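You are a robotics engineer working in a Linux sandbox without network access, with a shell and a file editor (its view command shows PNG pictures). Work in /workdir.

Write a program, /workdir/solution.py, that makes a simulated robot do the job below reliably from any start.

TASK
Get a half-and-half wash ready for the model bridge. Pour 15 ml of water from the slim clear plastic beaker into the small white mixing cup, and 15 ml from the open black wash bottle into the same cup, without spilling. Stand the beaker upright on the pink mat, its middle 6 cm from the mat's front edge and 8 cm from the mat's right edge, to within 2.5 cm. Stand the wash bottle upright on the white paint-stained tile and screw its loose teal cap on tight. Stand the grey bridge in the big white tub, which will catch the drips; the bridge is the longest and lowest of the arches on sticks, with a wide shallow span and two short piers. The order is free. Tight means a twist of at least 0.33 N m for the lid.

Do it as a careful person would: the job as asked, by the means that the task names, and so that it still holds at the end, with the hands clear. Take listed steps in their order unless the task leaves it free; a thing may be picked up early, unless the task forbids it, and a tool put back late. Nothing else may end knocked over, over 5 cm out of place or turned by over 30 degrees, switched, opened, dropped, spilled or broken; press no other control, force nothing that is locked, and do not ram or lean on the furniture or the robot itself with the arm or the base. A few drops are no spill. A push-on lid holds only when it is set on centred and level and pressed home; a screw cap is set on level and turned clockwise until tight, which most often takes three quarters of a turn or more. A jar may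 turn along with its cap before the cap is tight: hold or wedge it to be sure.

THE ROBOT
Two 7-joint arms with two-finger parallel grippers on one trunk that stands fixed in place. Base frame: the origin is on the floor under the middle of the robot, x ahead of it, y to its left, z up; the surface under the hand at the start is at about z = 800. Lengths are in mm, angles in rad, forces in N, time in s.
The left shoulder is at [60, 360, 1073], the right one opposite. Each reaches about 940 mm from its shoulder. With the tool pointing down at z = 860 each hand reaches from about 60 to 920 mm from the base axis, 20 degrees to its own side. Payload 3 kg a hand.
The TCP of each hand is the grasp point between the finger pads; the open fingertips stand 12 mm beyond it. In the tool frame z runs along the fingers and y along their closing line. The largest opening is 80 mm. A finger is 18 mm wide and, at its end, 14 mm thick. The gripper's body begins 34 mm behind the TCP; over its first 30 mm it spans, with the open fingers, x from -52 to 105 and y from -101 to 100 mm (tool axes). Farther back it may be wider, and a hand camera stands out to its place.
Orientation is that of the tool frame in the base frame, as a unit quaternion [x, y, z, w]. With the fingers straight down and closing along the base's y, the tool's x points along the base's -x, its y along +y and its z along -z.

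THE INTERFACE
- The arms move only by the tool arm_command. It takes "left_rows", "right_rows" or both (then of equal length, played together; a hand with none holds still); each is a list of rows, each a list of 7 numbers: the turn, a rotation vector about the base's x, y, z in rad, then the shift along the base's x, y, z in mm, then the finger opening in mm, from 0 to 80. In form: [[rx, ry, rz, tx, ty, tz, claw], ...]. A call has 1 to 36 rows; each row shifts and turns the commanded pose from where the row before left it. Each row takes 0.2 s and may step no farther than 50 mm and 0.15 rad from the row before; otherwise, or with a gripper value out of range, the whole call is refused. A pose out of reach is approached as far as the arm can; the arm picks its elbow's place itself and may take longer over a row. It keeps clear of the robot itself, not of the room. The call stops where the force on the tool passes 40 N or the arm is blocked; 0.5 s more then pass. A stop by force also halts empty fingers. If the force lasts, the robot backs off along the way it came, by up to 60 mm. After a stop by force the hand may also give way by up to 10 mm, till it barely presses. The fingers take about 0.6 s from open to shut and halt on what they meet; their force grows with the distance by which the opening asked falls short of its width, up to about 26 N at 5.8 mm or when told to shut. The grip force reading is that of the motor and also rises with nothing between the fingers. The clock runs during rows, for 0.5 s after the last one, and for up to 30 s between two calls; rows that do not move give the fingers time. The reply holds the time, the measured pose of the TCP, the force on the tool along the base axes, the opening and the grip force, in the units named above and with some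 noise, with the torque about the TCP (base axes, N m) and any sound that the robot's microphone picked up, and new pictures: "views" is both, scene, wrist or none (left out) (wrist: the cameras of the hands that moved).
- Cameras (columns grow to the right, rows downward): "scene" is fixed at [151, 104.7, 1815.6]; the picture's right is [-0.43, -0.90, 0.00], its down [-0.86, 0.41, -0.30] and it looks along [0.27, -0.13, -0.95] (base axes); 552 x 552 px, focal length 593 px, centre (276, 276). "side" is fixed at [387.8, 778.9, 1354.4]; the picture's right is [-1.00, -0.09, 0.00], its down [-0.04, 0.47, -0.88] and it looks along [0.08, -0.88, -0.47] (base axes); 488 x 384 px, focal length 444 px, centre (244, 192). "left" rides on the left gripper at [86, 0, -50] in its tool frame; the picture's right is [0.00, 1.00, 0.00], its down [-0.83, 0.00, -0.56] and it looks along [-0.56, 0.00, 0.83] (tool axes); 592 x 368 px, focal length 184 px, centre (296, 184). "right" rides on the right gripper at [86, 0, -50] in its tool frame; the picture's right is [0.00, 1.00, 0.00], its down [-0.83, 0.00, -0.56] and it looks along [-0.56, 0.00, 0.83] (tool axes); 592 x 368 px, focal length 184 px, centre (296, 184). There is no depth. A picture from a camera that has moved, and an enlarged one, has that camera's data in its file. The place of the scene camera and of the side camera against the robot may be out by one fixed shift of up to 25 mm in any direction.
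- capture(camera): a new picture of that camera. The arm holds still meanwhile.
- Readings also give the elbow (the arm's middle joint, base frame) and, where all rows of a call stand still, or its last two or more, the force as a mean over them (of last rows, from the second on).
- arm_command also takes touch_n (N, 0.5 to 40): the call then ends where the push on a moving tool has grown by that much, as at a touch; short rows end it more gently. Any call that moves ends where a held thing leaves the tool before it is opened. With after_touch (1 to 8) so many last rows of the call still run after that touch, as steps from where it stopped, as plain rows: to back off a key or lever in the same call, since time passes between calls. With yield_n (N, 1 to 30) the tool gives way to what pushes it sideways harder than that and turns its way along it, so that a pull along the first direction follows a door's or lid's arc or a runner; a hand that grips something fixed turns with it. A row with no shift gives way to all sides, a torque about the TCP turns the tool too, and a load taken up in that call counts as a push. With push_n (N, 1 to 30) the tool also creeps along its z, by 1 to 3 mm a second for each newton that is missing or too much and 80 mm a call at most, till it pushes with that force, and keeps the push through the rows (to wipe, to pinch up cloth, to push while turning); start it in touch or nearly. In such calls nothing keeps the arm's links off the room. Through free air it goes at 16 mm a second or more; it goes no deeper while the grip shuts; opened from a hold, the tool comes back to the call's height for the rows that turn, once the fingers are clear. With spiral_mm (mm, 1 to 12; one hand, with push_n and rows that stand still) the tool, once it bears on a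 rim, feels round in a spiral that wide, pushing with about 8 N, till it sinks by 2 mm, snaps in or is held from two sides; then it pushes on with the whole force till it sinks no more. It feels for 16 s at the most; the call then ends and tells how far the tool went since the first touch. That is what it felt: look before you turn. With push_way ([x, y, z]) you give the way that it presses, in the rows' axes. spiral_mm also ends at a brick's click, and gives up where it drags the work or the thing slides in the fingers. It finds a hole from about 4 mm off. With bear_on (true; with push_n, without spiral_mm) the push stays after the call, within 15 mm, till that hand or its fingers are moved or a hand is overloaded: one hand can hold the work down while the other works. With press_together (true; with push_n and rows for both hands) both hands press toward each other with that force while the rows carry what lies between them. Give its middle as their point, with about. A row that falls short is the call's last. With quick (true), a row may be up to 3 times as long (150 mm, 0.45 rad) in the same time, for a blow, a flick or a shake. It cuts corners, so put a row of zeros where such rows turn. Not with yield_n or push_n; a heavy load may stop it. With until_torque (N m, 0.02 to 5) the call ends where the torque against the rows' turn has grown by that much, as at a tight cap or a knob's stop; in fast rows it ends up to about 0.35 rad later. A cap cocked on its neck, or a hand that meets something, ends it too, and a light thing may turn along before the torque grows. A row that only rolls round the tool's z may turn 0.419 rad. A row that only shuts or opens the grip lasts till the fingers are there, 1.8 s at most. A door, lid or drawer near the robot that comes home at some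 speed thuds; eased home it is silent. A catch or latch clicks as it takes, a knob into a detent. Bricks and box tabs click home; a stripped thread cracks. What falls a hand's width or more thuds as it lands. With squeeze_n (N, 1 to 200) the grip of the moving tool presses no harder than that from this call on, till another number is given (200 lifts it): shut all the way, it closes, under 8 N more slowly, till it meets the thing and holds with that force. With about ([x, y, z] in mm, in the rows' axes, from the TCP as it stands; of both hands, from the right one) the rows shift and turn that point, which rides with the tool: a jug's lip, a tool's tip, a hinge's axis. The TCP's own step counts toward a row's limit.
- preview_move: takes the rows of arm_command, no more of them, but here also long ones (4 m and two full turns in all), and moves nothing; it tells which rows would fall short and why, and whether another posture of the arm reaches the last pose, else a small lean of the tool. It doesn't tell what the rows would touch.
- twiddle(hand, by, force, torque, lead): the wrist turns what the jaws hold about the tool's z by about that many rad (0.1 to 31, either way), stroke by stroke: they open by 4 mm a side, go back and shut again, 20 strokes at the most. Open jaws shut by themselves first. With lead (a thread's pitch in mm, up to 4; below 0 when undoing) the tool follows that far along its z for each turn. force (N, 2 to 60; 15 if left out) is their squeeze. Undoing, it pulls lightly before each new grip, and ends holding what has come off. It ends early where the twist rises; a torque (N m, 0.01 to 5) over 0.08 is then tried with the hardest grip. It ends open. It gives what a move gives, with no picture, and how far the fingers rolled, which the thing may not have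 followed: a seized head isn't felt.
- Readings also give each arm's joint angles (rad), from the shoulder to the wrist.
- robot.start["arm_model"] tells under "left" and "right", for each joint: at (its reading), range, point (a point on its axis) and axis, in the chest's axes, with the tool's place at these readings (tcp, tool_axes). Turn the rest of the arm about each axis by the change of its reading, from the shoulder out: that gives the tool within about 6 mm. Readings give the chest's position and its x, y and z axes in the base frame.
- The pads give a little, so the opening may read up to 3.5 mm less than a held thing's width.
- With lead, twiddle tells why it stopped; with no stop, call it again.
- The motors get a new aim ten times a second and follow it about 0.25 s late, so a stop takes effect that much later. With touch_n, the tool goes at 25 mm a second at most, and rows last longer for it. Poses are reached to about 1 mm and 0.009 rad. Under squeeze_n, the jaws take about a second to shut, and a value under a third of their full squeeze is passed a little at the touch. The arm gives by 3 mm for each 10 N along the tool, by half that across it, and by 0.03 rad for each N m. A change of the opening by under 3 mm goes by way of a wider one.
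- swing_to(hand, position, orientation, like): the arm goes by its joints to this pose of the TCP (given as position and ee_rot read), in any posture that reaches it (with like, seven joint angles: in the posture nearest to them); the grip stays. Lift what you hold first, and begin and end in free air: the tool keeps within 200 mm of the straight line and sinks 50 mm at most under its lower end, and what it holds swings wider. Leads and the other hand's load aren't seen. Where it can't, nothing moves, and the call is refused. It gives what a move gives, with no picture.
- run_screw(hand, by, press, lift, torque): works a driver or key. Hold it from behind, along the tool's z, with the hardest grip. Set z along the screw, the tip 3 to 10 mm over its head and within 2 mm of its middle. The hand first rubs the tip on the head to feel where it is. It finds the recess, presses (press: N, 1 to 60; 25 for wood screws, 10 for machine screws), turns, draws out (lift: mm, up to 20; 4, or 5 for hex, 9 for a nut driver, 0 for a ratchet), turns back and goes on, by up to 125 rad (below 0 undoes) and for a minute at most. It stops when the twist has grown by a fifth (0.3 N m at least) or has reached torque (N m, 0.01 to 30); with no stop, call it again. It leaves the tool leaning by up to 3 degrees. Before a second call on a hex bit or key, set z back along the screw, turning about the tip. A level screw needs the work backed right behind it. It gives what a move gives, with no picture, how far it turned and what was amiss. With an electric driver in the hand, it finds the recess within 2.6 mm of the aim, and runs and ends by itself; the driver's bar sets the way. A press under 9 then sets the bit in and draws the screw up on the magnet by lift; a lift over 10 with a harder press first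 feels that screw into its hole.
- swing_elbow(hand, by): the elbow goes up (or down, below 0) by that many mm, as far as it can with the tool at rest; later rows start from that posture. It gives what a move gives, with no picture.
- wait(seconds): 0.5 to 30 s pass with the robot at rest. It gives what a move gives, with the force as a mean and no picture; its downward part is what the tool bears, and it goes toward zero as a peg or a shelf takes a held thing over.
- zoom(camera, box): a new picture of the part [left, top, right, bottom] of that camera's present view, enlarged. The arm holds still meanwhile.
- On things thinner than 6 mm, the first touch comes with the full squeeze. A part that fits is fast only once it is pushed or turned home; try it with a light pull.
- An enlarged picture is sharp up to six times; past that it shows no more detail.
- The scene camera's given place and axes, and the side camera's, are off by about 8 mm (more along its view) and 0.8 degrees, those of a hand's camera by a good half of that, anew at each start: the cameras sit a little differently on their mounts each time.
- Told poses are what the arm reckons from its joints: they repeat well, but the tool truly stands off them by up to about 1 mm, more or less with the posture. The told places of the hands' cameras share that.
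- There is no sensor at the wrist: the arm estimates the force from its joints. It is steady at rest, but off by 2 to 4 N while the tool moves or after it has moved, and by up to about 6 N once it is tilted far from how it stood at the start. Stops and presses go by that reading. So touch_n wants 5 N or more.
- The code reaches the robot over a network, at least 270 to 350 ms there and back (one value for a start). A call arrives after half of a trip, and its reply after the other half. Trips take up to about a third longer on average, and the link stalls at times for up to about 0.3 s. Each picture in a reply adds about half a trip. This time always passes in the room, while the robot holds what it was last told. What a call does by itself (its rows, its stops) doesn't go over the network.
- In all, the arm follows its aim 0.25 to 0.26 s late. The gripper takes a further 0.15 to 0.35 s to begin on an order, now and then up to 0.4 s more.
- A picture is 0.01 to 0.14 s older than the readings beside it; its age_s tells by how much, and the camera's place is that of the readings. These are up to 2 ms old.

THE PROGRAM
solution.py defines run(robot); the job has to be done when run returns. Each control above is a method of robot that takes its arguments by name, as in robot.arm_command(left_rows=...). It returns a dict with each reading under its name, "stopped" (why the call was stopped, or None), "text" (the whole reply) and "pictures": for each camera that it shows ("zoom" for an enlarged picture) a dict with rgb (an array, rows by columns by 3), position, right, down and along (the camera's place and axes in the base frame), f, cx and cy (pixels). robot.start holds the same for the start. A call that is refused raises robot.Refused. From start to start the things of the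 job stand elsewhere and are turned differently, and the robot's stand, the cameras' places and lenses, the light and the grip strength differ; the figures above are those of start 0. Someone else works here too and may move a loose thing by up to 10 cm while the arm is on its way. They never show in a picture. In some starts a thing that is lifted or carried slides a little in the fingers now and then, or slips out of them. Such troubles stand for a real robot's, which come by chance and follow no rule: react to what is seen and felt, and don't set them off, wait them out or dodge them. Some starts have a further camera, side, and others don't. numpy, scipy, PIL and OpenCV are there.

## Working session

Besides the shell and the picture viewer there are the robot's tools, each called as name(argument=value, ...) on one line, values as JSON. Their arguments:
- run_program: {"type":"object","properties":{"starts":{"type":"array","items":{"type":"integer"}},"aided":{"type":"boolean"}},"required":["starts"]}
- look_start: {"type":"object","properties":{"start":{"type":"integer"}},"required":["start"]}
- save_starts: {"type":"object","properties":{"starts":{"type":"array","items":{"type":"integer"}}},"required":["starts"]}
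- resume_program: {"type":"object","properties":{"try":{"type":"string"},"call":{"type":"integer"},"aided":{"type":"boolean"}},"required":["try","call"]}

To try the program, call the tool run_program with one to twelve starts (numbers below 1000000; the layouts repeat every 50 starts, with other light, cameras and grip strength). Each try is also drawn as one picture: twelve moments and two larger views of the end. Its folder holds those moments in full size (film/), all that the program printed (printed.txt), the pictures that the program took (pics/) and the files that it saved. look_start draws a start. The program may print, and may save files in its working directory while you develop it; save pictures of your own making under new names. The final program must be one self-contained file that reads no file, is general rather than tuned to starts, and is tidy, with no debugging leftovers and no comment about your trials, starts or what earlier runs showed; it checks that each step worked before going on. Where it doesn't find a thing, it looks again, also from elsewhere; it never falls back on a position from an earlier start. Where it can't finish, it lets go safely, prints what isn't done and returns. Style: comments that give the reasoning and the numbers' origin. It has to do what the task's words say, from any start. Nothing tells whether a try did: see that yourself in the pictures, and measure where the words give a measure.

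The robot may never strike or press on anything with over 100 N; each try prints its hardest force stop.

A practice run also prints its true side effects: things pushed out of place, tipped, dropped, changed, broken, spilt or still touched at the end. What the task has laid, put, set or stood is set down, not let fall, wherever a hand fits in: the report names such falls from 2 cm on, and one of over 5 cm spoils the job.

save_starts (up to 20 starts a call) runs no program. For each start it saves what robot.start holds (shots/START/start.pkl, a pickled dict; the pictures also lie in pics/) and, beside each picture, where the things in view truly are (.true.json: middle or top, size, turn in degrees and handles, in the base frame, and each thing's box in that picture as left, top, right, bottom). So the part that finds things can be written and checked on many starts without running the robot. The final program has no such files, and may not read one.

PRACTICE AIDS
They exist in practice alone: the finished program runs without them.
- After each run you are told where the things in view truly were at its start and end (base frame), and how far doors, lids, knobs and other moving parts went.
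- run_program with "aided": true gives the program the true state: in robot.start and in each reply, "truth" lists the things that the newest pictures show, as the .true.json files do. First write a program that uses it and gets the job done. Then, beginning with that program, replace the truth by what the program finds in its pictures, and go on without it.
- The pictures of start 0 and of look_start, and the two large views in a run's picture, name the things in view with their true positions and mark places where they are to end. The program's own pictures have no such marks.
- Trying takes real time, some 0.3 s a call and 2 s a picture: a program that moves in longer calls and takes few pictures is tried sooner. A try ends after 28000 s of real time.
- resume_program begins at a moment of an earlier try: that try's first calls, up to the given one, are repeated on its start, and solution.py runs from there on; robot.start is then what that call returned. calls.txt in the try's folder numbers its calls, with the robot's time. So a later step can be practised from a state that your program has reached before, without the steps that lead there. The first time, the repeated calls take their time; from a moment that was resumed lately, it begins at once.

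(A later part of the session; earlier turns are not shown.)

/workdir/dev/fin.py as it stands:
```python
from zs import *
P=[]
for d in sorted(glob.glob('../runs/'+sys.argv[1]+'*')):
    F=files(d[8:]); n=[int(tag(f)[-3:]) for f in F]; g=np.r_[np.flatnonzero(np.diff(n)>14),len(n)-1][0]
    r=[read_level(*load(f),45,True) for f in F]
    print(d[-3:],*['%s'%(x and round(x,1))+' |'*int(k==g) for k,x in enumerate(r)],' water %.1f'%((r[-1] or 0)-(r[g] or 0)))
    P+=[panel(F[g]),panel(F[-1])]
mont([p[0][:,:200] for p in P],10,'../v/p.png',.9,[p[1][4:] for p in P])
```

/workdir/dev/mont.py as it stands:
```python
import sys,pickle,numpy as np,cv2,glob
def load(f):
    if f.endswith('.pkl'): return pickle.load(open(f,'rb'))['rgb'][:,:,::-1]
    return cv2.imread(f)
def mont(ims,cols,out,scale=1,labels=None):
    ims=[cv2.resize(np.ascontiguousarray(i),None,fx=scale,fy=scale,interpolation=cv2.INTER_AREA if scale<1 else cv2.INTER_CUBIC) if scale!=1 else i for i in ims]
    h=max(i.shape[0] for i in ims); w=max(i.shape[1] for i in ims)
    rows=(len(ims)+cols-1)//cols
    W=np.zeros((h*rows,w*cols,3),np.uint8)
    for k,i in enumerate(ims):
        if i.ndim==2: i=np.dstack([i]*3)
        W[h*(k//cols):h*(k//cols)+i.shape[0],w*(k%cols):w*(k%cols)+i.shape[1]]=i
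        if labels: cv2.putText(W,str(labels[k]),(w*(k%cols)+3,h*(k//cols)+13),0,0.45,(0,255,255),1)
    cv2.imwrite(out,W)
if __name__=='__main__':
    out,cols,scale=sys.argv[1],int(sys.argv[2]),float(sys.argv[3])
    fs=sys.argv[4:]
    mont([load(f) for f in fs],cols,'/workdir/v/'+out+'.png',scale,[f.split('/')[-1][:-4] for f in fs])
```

run_program(starts=[262,263,264,265,276,277,278,279,280,281])

```text
start 262: the program ran to its end; ended at 441 s after 189 calls; force stops 0; side effects: none; picture: runs/059_start262/film.png
truly, at the start (base frame, mm): water beaker middle [380.0, -390.0, 836.0], turned 107.0 degrees; mixing cup middle [484.0, -358.0, 821.0], turned 82.0 degrees; craft mat middle [850.0, -80.0, 792.0], turned -90.0 degrees; wash bottle middle [389.0, -109.0, 845.0], turned -51.0 degrees; palette tile middle [389.0, -218.0, 803.0], turned 68.0 degrees; low model bridge arch middle [821.0, 59.0, 810.0], turned -104.0 degrees; slop tub middle [341.0, 324.0, 840.0], turned 96.0 degrees; booth fan switch middle [756.0, 42.0, 1181.0], turned to -24.0 degrees (shut -24.0, open 24.0); booth light switch middle [770.0, -12.0, 1181.0], turned to 24.0 degrees (shut -24.0, open 24.0); right-hand stone wing wall middle [645.0, -132.0, 806.0], turned -88.0 degrees; flat paintbrush middle [705.0, -440.0, 806.0], turned 86.0 degrees; lid middle [370.0, 70.0, 808.0], turned -90.0 degrees; right-hand brick wing wall middle [640.0, -204.0, 806.0], turned -93.0 degrees; mixing cup middle [760.0, -490.0, 823.0], turned -70.0 degrees; left-hand brick wing wall middle [645.0, -274.0, 806.0], turned -87.0 degrees; left-hand brick wing wall middle [782.0, 224.0, 811.0], turned -121.0 degrees
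truly, at the end (base frame, mm): water beaker middle [611.0, -469.0, 838.0], turned 77.0 degrees; mixing cup middle [484.0, -358.0, 821.0], turned 83.0 degrees; craft mat middle [850.0, -80.0, 792.0], turned -90.0 degrees; wash bottle middle [390.0, -218.0, 852.0], turned -90.0 degrees; palette tile middle [389.0, -218.0, 803.0], turned 68.0 degrees; low model bridge arch middle [312.0, 291.0, 860.0], turned 1.0 degrees; slop tub middle [341.0, 324.0, 840.0], turned 96.0 degrees; small spray bottle trigger middle [651.0, 750.0, 980.0], turned to -0.0 degrees (shut 0.0, open 20.0); small spray bottle middle [620.0, 750.0, 912.0], turned -180.0 degrees
truly, parts that move: booth fan switch turns from -24 (shut) to 24 (open) degrees: -24 at the start, -24 to -24 on the way, -24 at the end; booth light switch turns from -24 (shut) to 24 (open) degrees: 24 at the start, 24 to 24 on the way, 24 at the end; small spray bottle trigger turns from 0 (shut) to 20 (open) degrees: -0 at the start, -0 to -0 on the way, -0 at the end; airbrush trigger slides from 0 (shut) to 4 (open) mm: -0 at the start, -0 to -0 on the way, -0 at the end
The cup shows 14.5 ml from the bottle.
The cup shows 14.8 ml from the beaker.
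The cap is tight at 0.56 N m.

start 263: the program ran to its end; ended at 473 s after 193 calls; force stops 0; side effects: none; picture: runs/059_start263/film.png
truly, at the start (base frame, mm): water beaker middle [293.0, -379.0, 836.0], turned 1.0 degrees; mixing cup middle [368.0, -92.0, 821.0], turned 27.0 degrees; craft mat middle [800.0, -30.0, 792.0], turned -90.0 degrees; wash bottle middle [288.0, -210.0, 845.0], turned 138.0 degrees; palette tile middle [450.0, 181.0, 805.0], turned 2.0 degrees; low model bridge arch middle [771.0, 109.0, 810.0], turned -104.0 degrees; slop tub middle [291.0, 389.0, 840.0], turned -113.0 degrees; flat paintbrush middle [655.0, -390.0, 806.0], turned 86.0 degrees; mixing cup middle [710.0, -440.0, 823.0], turned -70.0 degrees; left-hand brick wing wall middle [595.0, -224.0, 806.0], turned -87.0 degrees; left-hand brick wing wall middle [732.0, 274.0, 811.0], turned -121.0 degrees; right-hand stone wing wall middle [595.0, -82.0, 806.0], turned -88.0 degrees; left-hand stone wing wall middle [687.0, 335.0, 811.0], turned -85.0 degrees; stone tunnel portal middle [878.0, 205.0, 833.0], turned -92.0 degrees; right-hand brick wing wall middle [590.0, -154.0, 806.0], turned -93.0 degrees; left-hand stone wing wall middle [739.0, -77.0, 806.0], turned -94.0 degrees
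truly, at the end (base frame, mm): water beaker middle [561.0, -419.0, 838.0], turned -134.0 degrees; mixing cup middle [368.0, -92.0, 821.0], turned 27.0 degrees; craft mat middle [800.0, -30.0, 792.0], turned -90.0 degrees; wash bottle middle [450.0, 179.0, 853.0], turned -68.0 degrees; palette tile middle [450.0, 181.0, 805.0], turned 2.0 degrees; low model bridge arch middle [262.0, 357.0, 860.0], turned 0.0 degrees; slop tub middle [291.0, 389.0, 840.0], turned -113.0 degrees; small spray bottle trigger middle [601.0, 800.0, 980.0], turned to -0.0 degrees (shut 0.0, open 20.0); small spray bottle middle [570.0, 800.0, 912.0], turned -180.0 degrees; sponge middle [545.0, 600.0, 816.0]
truly, parts that move: airbrush trigger slides from 0 (shut) to 4 (open) mm: -0 at the start, -0 to -0 on the way, -0 at the end; small spray bottle trigger turns from 0 (shut) to 20 (open) degrees: -0 at the start, -0 to -0 on the way, -0 at the end
The cup shows 14.5 ml from the bottle.
The cup shows 14.1 ml from the beaker.
The cap is tight at 0.52 N m.

start 264: the program ran to its end; ended at 538 s after 229 calls; force stops 0; side effects: none; picture: runs/059_start264/film.png
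truly, at the start (base frame, mm): water beaker middle [388.0, -282.0, 836.0], turned -29.0 degrees; mixing cup middle [561.0, -260.0, 821.0], turned 177.0 degrees; craft mat middle [900.0, 170.0, 792.0], turned -90.0 degrees; wash bottle middle [521.0, 222.0, 845.0], turned -52.0 degrees; palette tile middle [444.0, 6.0, 803.0], turned -106.0 degrees; low model bridge arch middle [871.0, 309.0, 810.0], turned -104.0 degrees; slop tub middle [419.0, 472.0, 840.0], turned -174.0 degrees; booth fan switch middle [806.0, 292.0, 1181.0], turned to -24.0 degrees (shut -24.0, open 24.0); booth light switch middle [820.0, 238.0, 1181.0], turned to 24.0 degrees (shut -24.0, open 24.0); lid middle [420.0, 320.0, 808.0], turned -90.0 degrees; left-hand brick wing wall middle [695.0, -24.0, 806.0], turned -87.0 degrees; right-hand brick wing wall middle [690.0, 46.0, 806.0], turned -93.0 degrees; flat paintbrush middle [755.0, -190.0, 806.0], turned 86.0 degrees; right-hand stone wing wall middle [695.0, 118.0, 806.0], turned -88.0 degrees; mixing cup middle [810.0, -240.0, 823.0], turned -70.0 degrees
truly, at the end (base frame, mm): water beaker middle [659.0, -219.0, 838.0], turned 75.0 degrees; mixing cup middle [561.0, -260.0, 821.0], turned 177.0 degrees; craft mat middle [900.0, 170.0, 792.0], turned -90.0 degrees; wash bottle middle [443.0, 6.0, 852.0], turned 8.0 degrees; palette tile middle [444.0, 6.0, 803.0], turned -106.0 degrees; low model bridge arch middle [441.0, 434.0, 860.0], turned 73.0 degrees; slop tub middle [419.0, 472.0, 840.0], turned -174.0 degrees
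truly, parts that move: booth fan switch turns from -24 (shut) to 24 (open) degrees: -24 at the start, -24 to -24 on the way, -24 at the end; booth light switch turns from -24 (shut) to 24 (open) degrees: 24 at the start, 24 to 24 on the way, 24 at the end; airbrush trigger slides from 0 (shut) to 4 (open) mm: -0 at the start, -0 to -0 on the way, -0 at the end
The cup shows 15.7 ml from the bottle.
The cup shows 15.0 ml from the beaker.
The cap is tight at 0.47 N m.
Trouble: the bridge has slipped out of the fingers

start 265: the program ran to its end; ended at 455 s after 187 calls; force stops 0; side effects: none; picture: runs/059_start265/film.png
truly, at the start (base frame, mm): water beaker middle [563.0, -257.0, 836.0], turned 9.0 degrees; mixing cup middle [431.0, -153.0, 821.0], turned -61.0 degrees; craft mat middle [900.0, 20.0, 792.0], turned -90.0 degrees; wash bottle middle [484.0, 83.0, 845.0], turned -39.0 degrees; palette tile middle [426.0, -35.0, 803.0], turned 101.0 degrees; low model bridge arch middle [871.0, 159.0, 810.0], turned -104.0 degrees; slop tub middle [439.0, 459.0, 840.0], turned -78.0 degrees; booth fan switch middle [806.0, 142.0, 1181.0], turned to -24.0 degrees (shut -24.0, open 24.0); left-hand brick wing wall middle [695.0, -174.0, 806.0], turned -87.0 degrees; right-hand brick wing wall middle [690.0, -104.0, 806.0], turned -93.0 degrees; booth light switch middle [820.0, 88.0, 1181.0], turned to 24.0 degrees (shut -24.0, open 24.0); right-hand stone wing wall middle [695.0, -32.0, 806.0], turned -88.0 degrees; flat paintbrush middle [755.0, -340.0, 806.0], turned 86.0 degrees; lid middle [420.0, 170.0, 808.0], turned -90.0 degrees; left-hand brick wing wall middle [842.0, -188.0, 806.0], turned -92.0 degrees; right-hand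 stone wing wall middle [840.0, -123.0, 806.0], turned -87.0 degrees
truly, at the end (base frame, mm): water beaker middle [662.0, -368.0, 838.0], turned -35.0 degrees; mixing cup middle [431.0, -153.0, 821.0], turned -61.0 degrees; craft mat middle [900.0, 20.0, 792.0], turned -90.0 degrees; wash bottle middle [426.0, -36.0, 852.0], turned -76.0 degrees; palette tile middle [426.0, -35.0, 803.0], turned 101.0 degrees; low model bridge arch middle [478.0, 439.0, 860.0], turned 105.0 degrees; slop tub middle [439.0, 459.0, 840.0], turned -78.0 degrees
truly, parts that move: booth fan switch turns from -24 (shut) to 24 (open) degrees: -24 at the start, -24 to -24 on the way, -24 at the end; booth light switch turns from -24 (shut) to 24 (open) degrees: 24 at the start, 24 to 24 on the way, 24 at the end; airbrush trigger slides from 0 (shut) to 4 (open) mm: -0 at the start, -0 to -0 on the way, -0 at the end
The cup shows 15.5 ml from the bottle.
The cup shows 14.9 ml from the beaker.
The cap is tight at 0.52 N m.

start 276: the program ran to its end; ended at 616 s after 241 calls; force stops 0; side effects: none; picture: runs/059_start276/film.png
truly, at the start (base frame, mm): water beaker middle [424.0, -229.0, 836.0], turned 56.0 degrees; mixing cup middle [398.0, -4.0, 821.0], turned -147.0 degrees; craft mat middle [850.0, 70.0, 792.0], turned -90.0 degrees; wash bottle middle [527.0, -111.0, 845.0], turned 42.0 degrees; palette tile middle [496.0, 177.0, 805.0], turned -122.0 degrees; low model bridge arch middle [821.0, 209.0, 810.0], turned -104.0 degrees; slop tub middle [391.0, 443.0, 840.0], turned 139.0 degrees; booth fan switch middle [756.0, 192.0, 1181.0], turned to -24.0 degrees (shut -24.0, open 24.0); booth light switch middle [770.0, 138.0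, 1181.0], turned to 24.0 degrees (shut -24.0, open 24.0); lid middle [370.0, 220.0, 808.0], turned -90.0 degrees; right-hand stone wing wall middle [645.0, 18.0, 806.0], turned -88.0 degrees; flat paintbrush middle [705.0, -290.0, 806.0], turned 86.0 degrees; left-hand brick wing wall middle [645.0, -124.0, 806.0], turned -87.0 degrees; mixing cup middle [760.0, -340.0, 823.0], turned -70.0 degrees; right-hand brick wing wall middle [640.0, -54.0, 806.0], turned -93.0 degrees
truly, at the end (base frame, mm): water beaker middle [610.0, -319.0, 838.0], turned -86.0 degrees; mixing cup middle [398.0, -4.0, 821.0], turned -147.0 degrees; craft mat middle [850.0, 70.0, 792.0], turned -90.0 degrees; wash bottle middle [496.0, 178.0, 853.0], turned -31.0 degrees; palette tile middle [496.0, 177.0, 805.0], turned -122.0 degrees; low model bridge arch middle [377.0, 396.0, 859.0], turned 29.0 degrees; slop tub middle [391.0, 443.0, 840.0], turned 139.0 degrees; sponge middle [595.0, 700.0, 816.0]
truly, parts that move: booth fan switch turns from -24 (shut) to 24 (open) degrees: -24 at the start, -24 to -24 on the way, -24 at the end; booth light switch turns from -24 (shut) to 24 (open) degrees: 24 at the start, 24 to 24 on the way, 24 at the end; airbrush trigger slides from 0 (shut) to 4 (open) mm: -0 at the start, -0 to -0 on the way, -0 at the end
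Trouble: the bottle has slipped in the fingers
The cup shows 14.2 ml from the bottle.
The cup shows 13.9 ml from the beaker.
The cap is tight at 0.70 N m.

start 277: the program ran to its end; ended at 450 s after 191 calls; force stops 0; side effects: none; picture: runs/059_start277/film.png
truly, at the start (base frame, mm): water beaker middle [499.0, -345.0, 836.0], turned -55.0 degrees; mixing cup middle [377.0, -362.0, 821.0], turned 3.0 degrees; craft mat middle [850.0, 20.0, 792.0], turned -90.0 degrees; wash bottle middle [453.0, -97.0, 845.0], turned 5.0 degrees; palette tile middle [369.0, 11.0, 803.0], turned -18.0 degrees; low model bridge arch middle [821.0, 159.0, 810.0], turned -104.0 degrees; slop tub middle [448.0, 367.0, 840.0], turned 159.0 degrees; booth fan switch middle [756.0, 142.0, 1181.0], turned to -24.0 degrees (shut -24.0, open 24.0); booth light switch middle [770.0, 88.0, 1181.0], turned to 24.0 degrees (shut -24.0, open 24.0); lid middle [370.0, 170.0, 808.0], turned -90.0 degrees; left-hand brick wing wall middle [645.0, -174.0, 806.0], turned -87.0 degrees; flat paintbrush middle [705.0, -340.0, 806.0], turned 86.0 degrees; right-hand brick wing wall middle [640.0, -105.0, 806.0], turned -93.0 degrees; right-hand stone wing wall middle [645.0, -32.0, 806.0], turned -88.0 degrees; mixing cup middle [760.0, -390.0, 823.0], turned -70.0 degrees
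truly, at the end (base frame, mm): water beaker middle [611.0, -370.0, 838.0], turned 20.0 degrees; mixing cup middle [377.0, -362.0, 821.0], turned 3.0 degrees; craft mat middle [850.0, 20.0, 792.0], turned -90.0 degrees; wash bottle middle [369.0, 13.0, 852.0], turned 76.0 degrees; palette tile middle [369.0, 11.0, 803.0], turned -18.0 degrees; low model bridge arch middle [480.0, 336.0, 860.0], turned 89.0 degrees; slop tub middle [448.0, 367.0, 840.0], turned 159.0 degrees
truly, parts that move: booth fan switch turns from -24 (shut) to 24 (open) degrees: -24 at the start, -24 to -24 on the way, -24 at the end; booth light switch turns from -24 (shut) to 24 (open) degrees: 24 at the start, 24 to 24 on the way, 24 at the end; airbrush trigger slides from 0 (shut) to 4 (open) mm: -0 at the start, -0 to -0 on the way, -0 at the end
The cup shows 15.0 ml from the bottle.
The cup shows 14.7 ml from the beaker.
The cap is tight at 0.65 N m.

start 278: the program ran to its end; ended at 454 s after 189 calls; force stops 0; side effects: none; picture: runs/059_start278/film.png
truly, at the start (base frame, mm): water beaker middle [440.0, -275.0, 836.0], turned -10.0 degrees; mixing cup middle [344.0, -297.0, 821.0], turned -53.0 degrees; craft mat middle [850.0, 20.0, 792.0], turned -90.0 degrees; wash bottle middle [513.0, -164.0, 845.0], turned -80.0 degrees; palette tile middle [379.0, -94.0, 803.0], turned 174.0 degrees; low model bridge arch middle [821.0, 159.0, 810.0], turned -104.0 degrees; slop tub middle [433.0, 351.0, 840.0], turned 105.0 degrees; booth fan switch middle [756.0, 142.0, 1181.0], turned to -24.0 degrees (shut -24.0, open 24.0); booth light switch middle [770.0, 88.0, 1181.0], turned to 24.0 degrees (shut -24.0, open 24.0); left-hand brick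 wing wall middle [782.0, 324.0, 811.0], turned -121.0 degrees; left-hand stone wing wall middle [737.0, 385.0, 811.0], turned -85.0 degrees; right-hand stone wing wall middle [645.0, -32.0, 806.0], turned -88.0 degrees; lid middle [370.0, 170.0, 808.0], turned -90.0 degrees; flat paintbrush middle [705.0, -340.0, 806.0], turned 86.0 degrees; mixing cup middle [760.0, -390.0, 823.0], turned -70.0 degrees; stone tunnel portal middle [928.0, 255.0, 833.0], turned -92.0 degrees
truly, at the end (base frame, mm): water beaker middle [609.0, -369.0, 838.0], turned 79.0 degrees; mixing cup middle [344.0, -297.0, 821.0], turned -53.0 degrees; craft mat middle [850.0, 20.0, 792.0], turned -90.0 degrees; wash bottle middle [378.0, -94.0, 852.0], turned -75.0 degrees; palette tile middle [379.0, -94.0, 803.0], turned 174.0 degrees; low model bridge arch middle [456.0, 321.0, 860.0], turned 77.0 degrees; slop tub middle [434.0, 353.0, 840.0], turned 106.0 degrees; sponge middle [595.0, 650.0, 816.0]
truly, parts that move: booth fan switch turns from -24 (shut) to 24 (open) degrees: -24 at the start, -24 to -24 on the way, -24 at the end; booth light switch turns from -24 (shut) to 24 (open) degrees: 24 at the start, 24 to 24 on the way, 24 at the end; airbrush trigger slides from 0 (shut) to 4 (open) mm: -0 at the start, -0 to -0 on the way, -0 at the end; small spray bottle trigger turns from 0 (shut) to 20 (open) degrees: -0 at the start, -0 to -0 on the way, -0 at the end
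The cup shows 14.2 ml from the bottle.
The cup shows 15.7 ml from the beaker.
The cap is tight at 0.57 N m.

start 279: the program ran to its end; ended at 461 s after 189 calls; force stops 0; side effects: none; picture: runs/059_start279/film.png
truly, at the start (base frame, mm): water beaker middle [507.0, -407.0, 836.0], turned -159.0 degrees; mixing cup middle [412.0, -192.0, 821.0], turned 18.0 degrees; craft mat middle [850.0, 70.0, 792.0], turned -90.0 degrees; wash bottle middle [517.0, 121.0, 845.0], turned -100.0 degrees; palette tile middle [356.0, 93.0, 803.0], turned 40.0 degrees; low model bridge arch middle [822.0, 209.0, 810.0], turned -104.0 degrees; slop tub middle [392.0, 379.0, 840.0], turned -99.0 degrees; booth fan switch middle [756.0, 192.0, 1181.0], turned to -24.0 degrees (shut -24.0, open 24.0); booth light switch middle [770.0, 138.0, 1181.0], turned to 24.0 degrees (shut -24.0, open 24.0); left-hand brick wing wall middle [782.0, 373.0, 811.0], turned -121.0 degrees; left-hand stone wing wall middle [737.0, 435.0, 811.0], turned -85.0 degrees; flat paintbrush middle [705.0, -290.0, 806.0], turned 86.0 degrees; left-hand brick wing wall middle [645.0, -124.0, 806.0], turned -87.0 degrees; mixing cup middle [760.0, -340.0, 823.0], turned -70.0 degrees; airbrush middle [673.0, 600.0, 842.0], turned -90.0 degrees; lid middle [370.0, 220.0, 808.0], turned -90.0 degrees
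truly, at the end (base frame, mm): water beaker middle [611.0, -317.0, 838.0], turned 111.0 degrees; mixing cup middle [412.0, -192.0, 821.0], turned 18.0 degrees; craft mat middle [850.0, 70.0, 792.0], turned -90.0 degrees; wash bottle middle [356.0, 93.0, 852.0], turned -91.0 degrees; palette tile middle [356.0, 93.0, 803.0], turned 40.0 degrees; low model bridge arch middle [363.0, 346.0, 860.0], turned 1.0 degrees; slop tub middle [392.0, 379.0, 840.0], turned -99.0 degrees
truly, parts that move: booth fan switch turns from -24 (shut) to 24 (open) degrees: -24 at the start, -24 to -24 on the way, -24 at the end; booth light switch turns from -24 (shut) to 24 (open) degrees: 24 at the start, 24 to 24 on the way, 24 at the end; airbrush trigger slides from 0 (shut) to 4 (open) mm: -0 at the start, -0 to -0 on the way, -0 at the end
The cup shows 14.6 ml from the bottle.
The cup shows 14.6 ml from the beaker.
The cap is tight at 0.49 N m.

start 280: the program ran to its end; ended at 475 s after 200 calls; force stops 0; side effects: none; picture: runs/059_start280/film.png
truly, at the start (base frame, mm): water beaker middle [380.0, -292.0, 836.0], turned 112.0 degrees; mixing cup middle [488.0, -319.0, 821.0], turned 132.0 degrees; craft mat middle [900.0, -30.0, 792.0], turned -90.0 degrees; wash bottle middle [366.0, -114.0, 845.0], turned 155.0 degrees; palette tile middle [417.0, -1.0, 803.0], turned -7.0 degrees; low model bridge arch middle [871.0, 109.0, 810.0], turned -104.0 degrees; slop tub middle [419.0, 392.0, 840.0], turned 125.0 degrees; booth fan switch middle [806.0, 92.0, 1181.0], turned to -24.0 degrees (shut -24.0, open 24.0); lid middle [420.0, 120.0, 808.0], turned -90.0 degrees; booth light switch middle [820.0, 38.0, 1181.0], turned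 to 24.0 degrees (shut -24.0, open 24.0); left-hand brick wing wall middle [695.0, -224.0, 806.0], turned -87.0 degrees; flat paintbrush middle [755.0, -390.0, 806.0], turned 86.0 degrees; airbrush trigger middle [717.0, 500.0, 893.0], slid to -0.0 (shut 0.0, open 4.0); right-hand brick wing wall middle [690.0, -155.0, 806.0], turned -93.0 degrees; right-hand stone wing wall middle [695.0, -82.0, 806.0], turned -88.0 degrees; left-hand stone wing wall middle [787.0, 335.0, 811.0], turned -85.0 degrees
truly, at the end (base frame, mm): water beaker middle [661.0, -421.0, 838.0], turned 145.0 degrees; mixing cup middle [488.0, -319.0, 821.0], turned 132.0 degrees; craft mat middle [900.0, -30.0, 792.0], turned -90.0 degrees; wash bottle middle [418.0, -2.0, 852.0], turned -30.0 degrees; palette tile middle [417.0, -1.0, 803.0], turned -7.0 degrees; low model bridge arch middle [420.0, 348.0, 860.0], turned 43.0 degrees; slop tub middle [419.0, 392.0, 840.0], turned 125.0 degrees
truly, parts that move: booth fan switch turns from -24 (shut) to 24 (open) degrees: -24 at the start, -24 to -24 on the way, -24 at the end; booth light switch turns from -24 (shut) to 24 (open) degrees: 24 at the start, 24 to 24 on the way, 24 at the end; airbrush trigger slides from 0 (shut) to 4 (open) mm: -0 at the start, -0 to -0 on the way, -0 at the end; small spray bottle trigger turns from 0 (shut) to 20 (open) degrees: -0 at the start, -0 to -0 on the way, -0 at the end
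The cup shows 14.3 ml from the bottle.
The cup shows 15.0 ml from the beaker.
The cap is tight at 0.60 N m.

start 281: the program ran to its end; ended at 446 s after 192 calls; force stops 0; side effects: none; picture: runs/059_start281/film.png
truly, at the start (base frame, mm): water beaker middle [438.0, -460.0, 836.0], turned -29.0 degrees; mixing cup middle [428.0, -351.0, 821.0], turned -102.0 degrees; craft mat middle [900.0, -30.0, 792.0], turned -90.0 degrees; wash bottle middle [494.0, 17.0, 845.0], turned 8.0 degrees; palette tile middle [440.0, -165.0, 803.0], turned -64.0 degrees; low model bridge arch middle [871.0, 109.0, 810.0], turned -104.0 degrees; slop tub middle [453.0, 297.0, 840.0], turned 10.0 degrees; booth fan switch middle [806.0, 92.0, 1181.0], turned to -24.0 degrees (shut -24.0, open 24.0); booth light switch middle [820.0, 38.0, 1181.0], turned to 24.0 degrees (shut -24.0, open 24.0); right-hand stone wing wall middle [695.0, -82.0, 806.0], turned -88.0 degrees; lid middle [420.0, 120.0, 808.0], turned -90.0 degrees; left-hand brick wing wall middle [832.0, 274.0, 811.0], turned -121.0 degrees; right-hand brick wing wall middle [690.0, -154.0, 806.0], turned -93.0 degrees; left-hand stone wing wall middle [787.0, 335.0, 811.0], turned -85.0 degrees; left-hand stone wing wall middle [839.0, -77.0, 806.0], turned -94.0 degrees; stone tunnel portal middle [978.0, 205.0, 833.0], turned -92.0 degrees
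truly, at the end (base frame, mm): water beaker middle [659.0, -419.0, 838.0], turned -119.0 degrees; mixing cup middle [428.0, -351.0, 821.0], turned -102.0 degrees; craft mat middle [900.0, -30.0, 792.0], turned -90.0 degrees; wash bottle middle [439.0, -166.0, 852.0], turned 14.0 degrees; palette tile middle [440.0, -165.0, 803.0], turned -64.0 degrees; low model bridge arch middle [438.0, 339.0, 860.0], turned -118.0 degrees; slop tub middle [453.0, 297.0, 840.0], turned 10.0 degrees
truly, parts that move: booth fan switch turns from -24 (shut) to 24 (open) degrees: -24 at the start, -24 to -24 on the way, -24 at the end; booth light switch turns from -24 (shut) to 24 (open) degrees: 24 at the start, 24 to 24 on the way, 24 at the end; airbrush trigger slides from 0 (shut) to 4 (open) mm: -0 at the start, -0 to -0 on the way, -0 at the end
The cup shows 15.1 ml from the bottle.
The cup shows 14.4 ml from the beaker.
The cap is tight at 0.44 N m.
```

```bash
cd /workdir/dev; cmp ../solution.py final_v4.py && cmp ../solution.py ../runs/059_start281/solution.py && echo "solution.py is the tested file"; grep -n -i "truth\|pickle\|open(\"\|debug\|start [0-9]\|trial" ../solution.py; python3 fin.py 059 | cut -c1-160; ls ../runs/059_start264/film; python3 - <<'E'
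import cv2,glob
from mont import mont
ims=[];T=[]
for d in sorted(glob.glob('../runs/059_start*')):
    f=[f for f in sorted(glob.glob(d+'/pics/*.png'))][-1]
    ims.append(cv2.resize(cv2.imread(f),None,fx=.62,fy=.62,interpolation=cv2.INTER_AREA)); T.append(d[-3:])
mont(ims,5,'../v/q.png',1,T)
E
```

```text
solution.py is the tested file
262 5.7 14.1 | 19.7 29.0  water 15.0
263 6.5 14.2 | 20.3 27.0 27.9  water 13.7
264 4.5 16.1 | 22.6 30.9  water 14.9
265 5.0 15.9 | 20.4 30.3  water 14.5
276 None 0.7 8.7 13.3 13.5 | 14.1 26.9 27.3  water 13.8
277 5.1 15.0 | 21.1 29.4  water 14.3
278 5.3 None | 20.8 30.3  water 30.3
279 6.6 14.2 | 19.9 29.0  water 14.8
280 2.2 8.3 13.0 13.3 | 14.5 30.2  water 16.9
281 6.4 15.3 | 21.9 29.0  water 13.7
00_0s.png
01_26s.png
02_59s.png
03_82s.png
04_113s.png
05_148s.png
06_198s.png
07_250s.png
08_312s.png
09_368s.png
10_457s.png
11_538s.png
```

View /workdir/v/q.png

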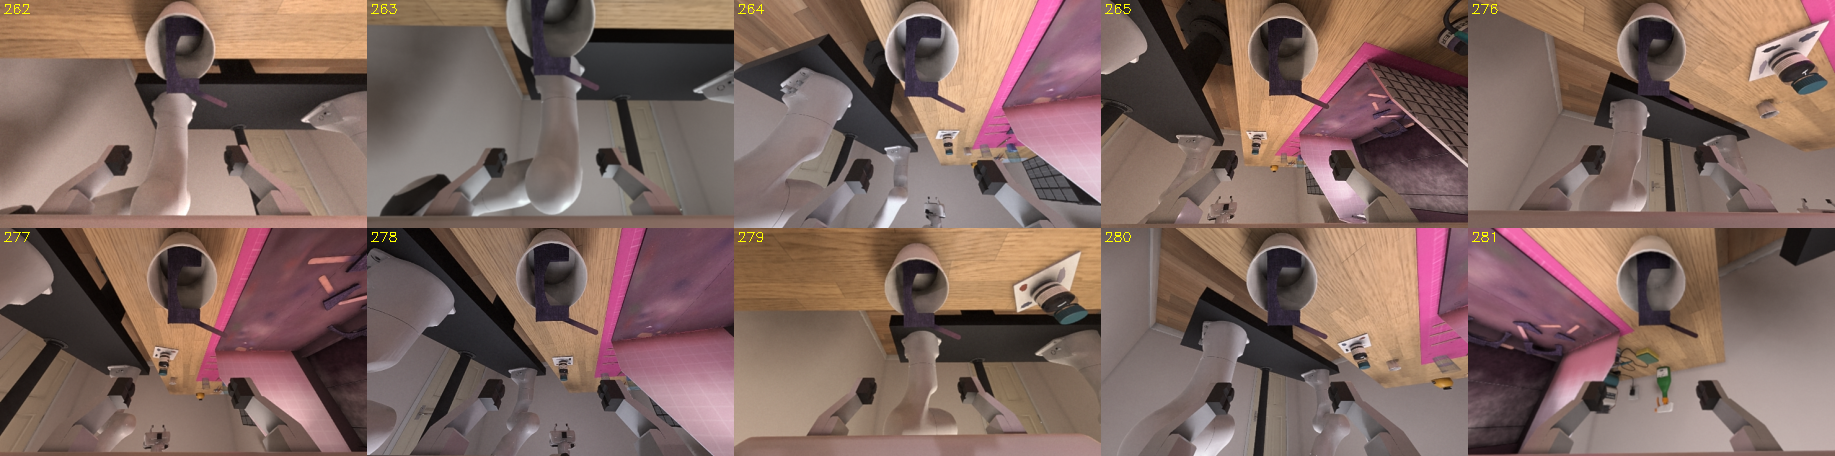

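View /workdir/runs/059_start264/film.png

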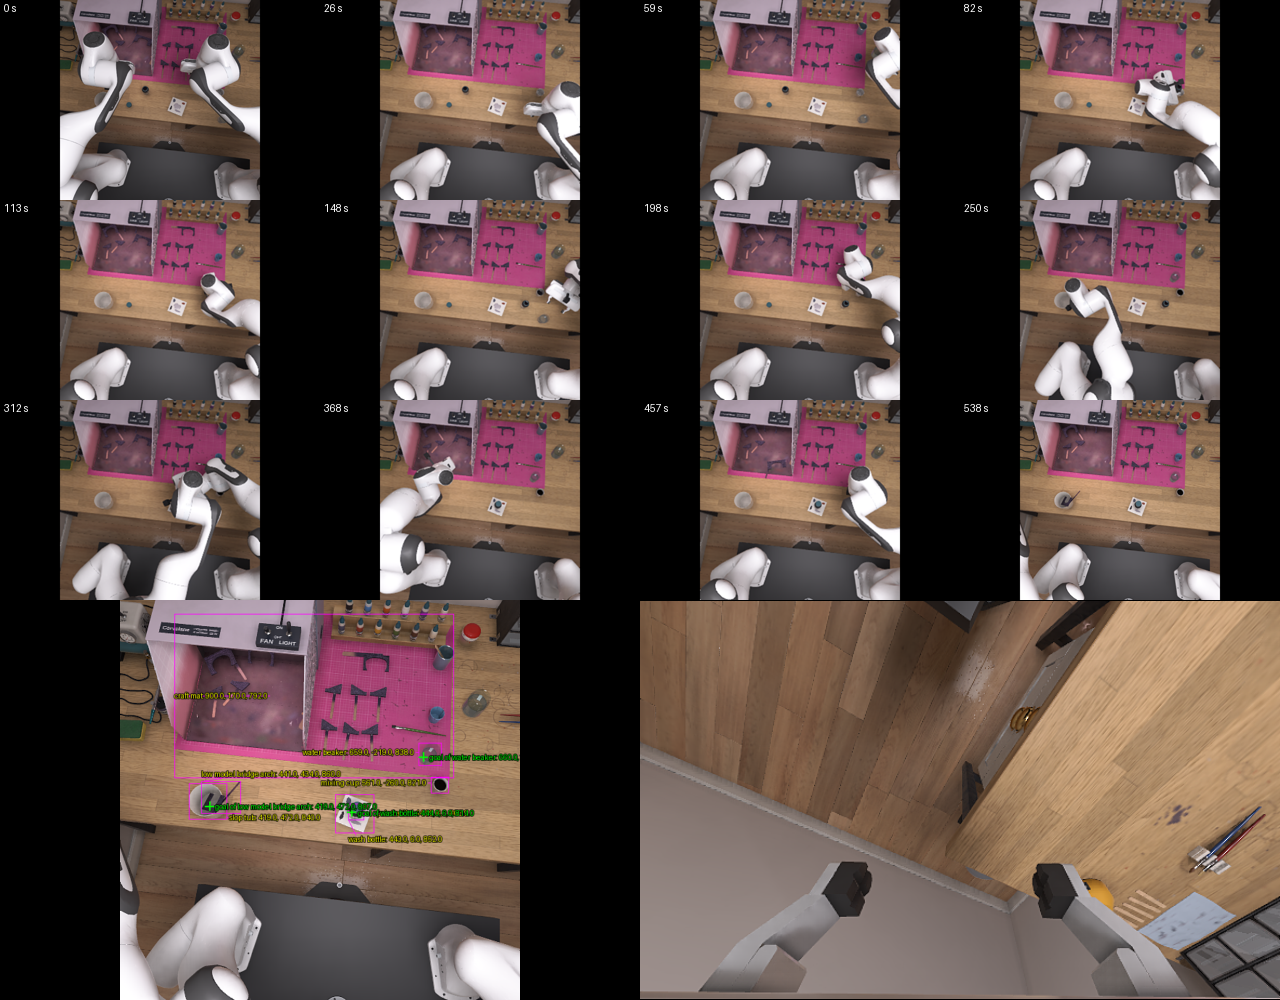

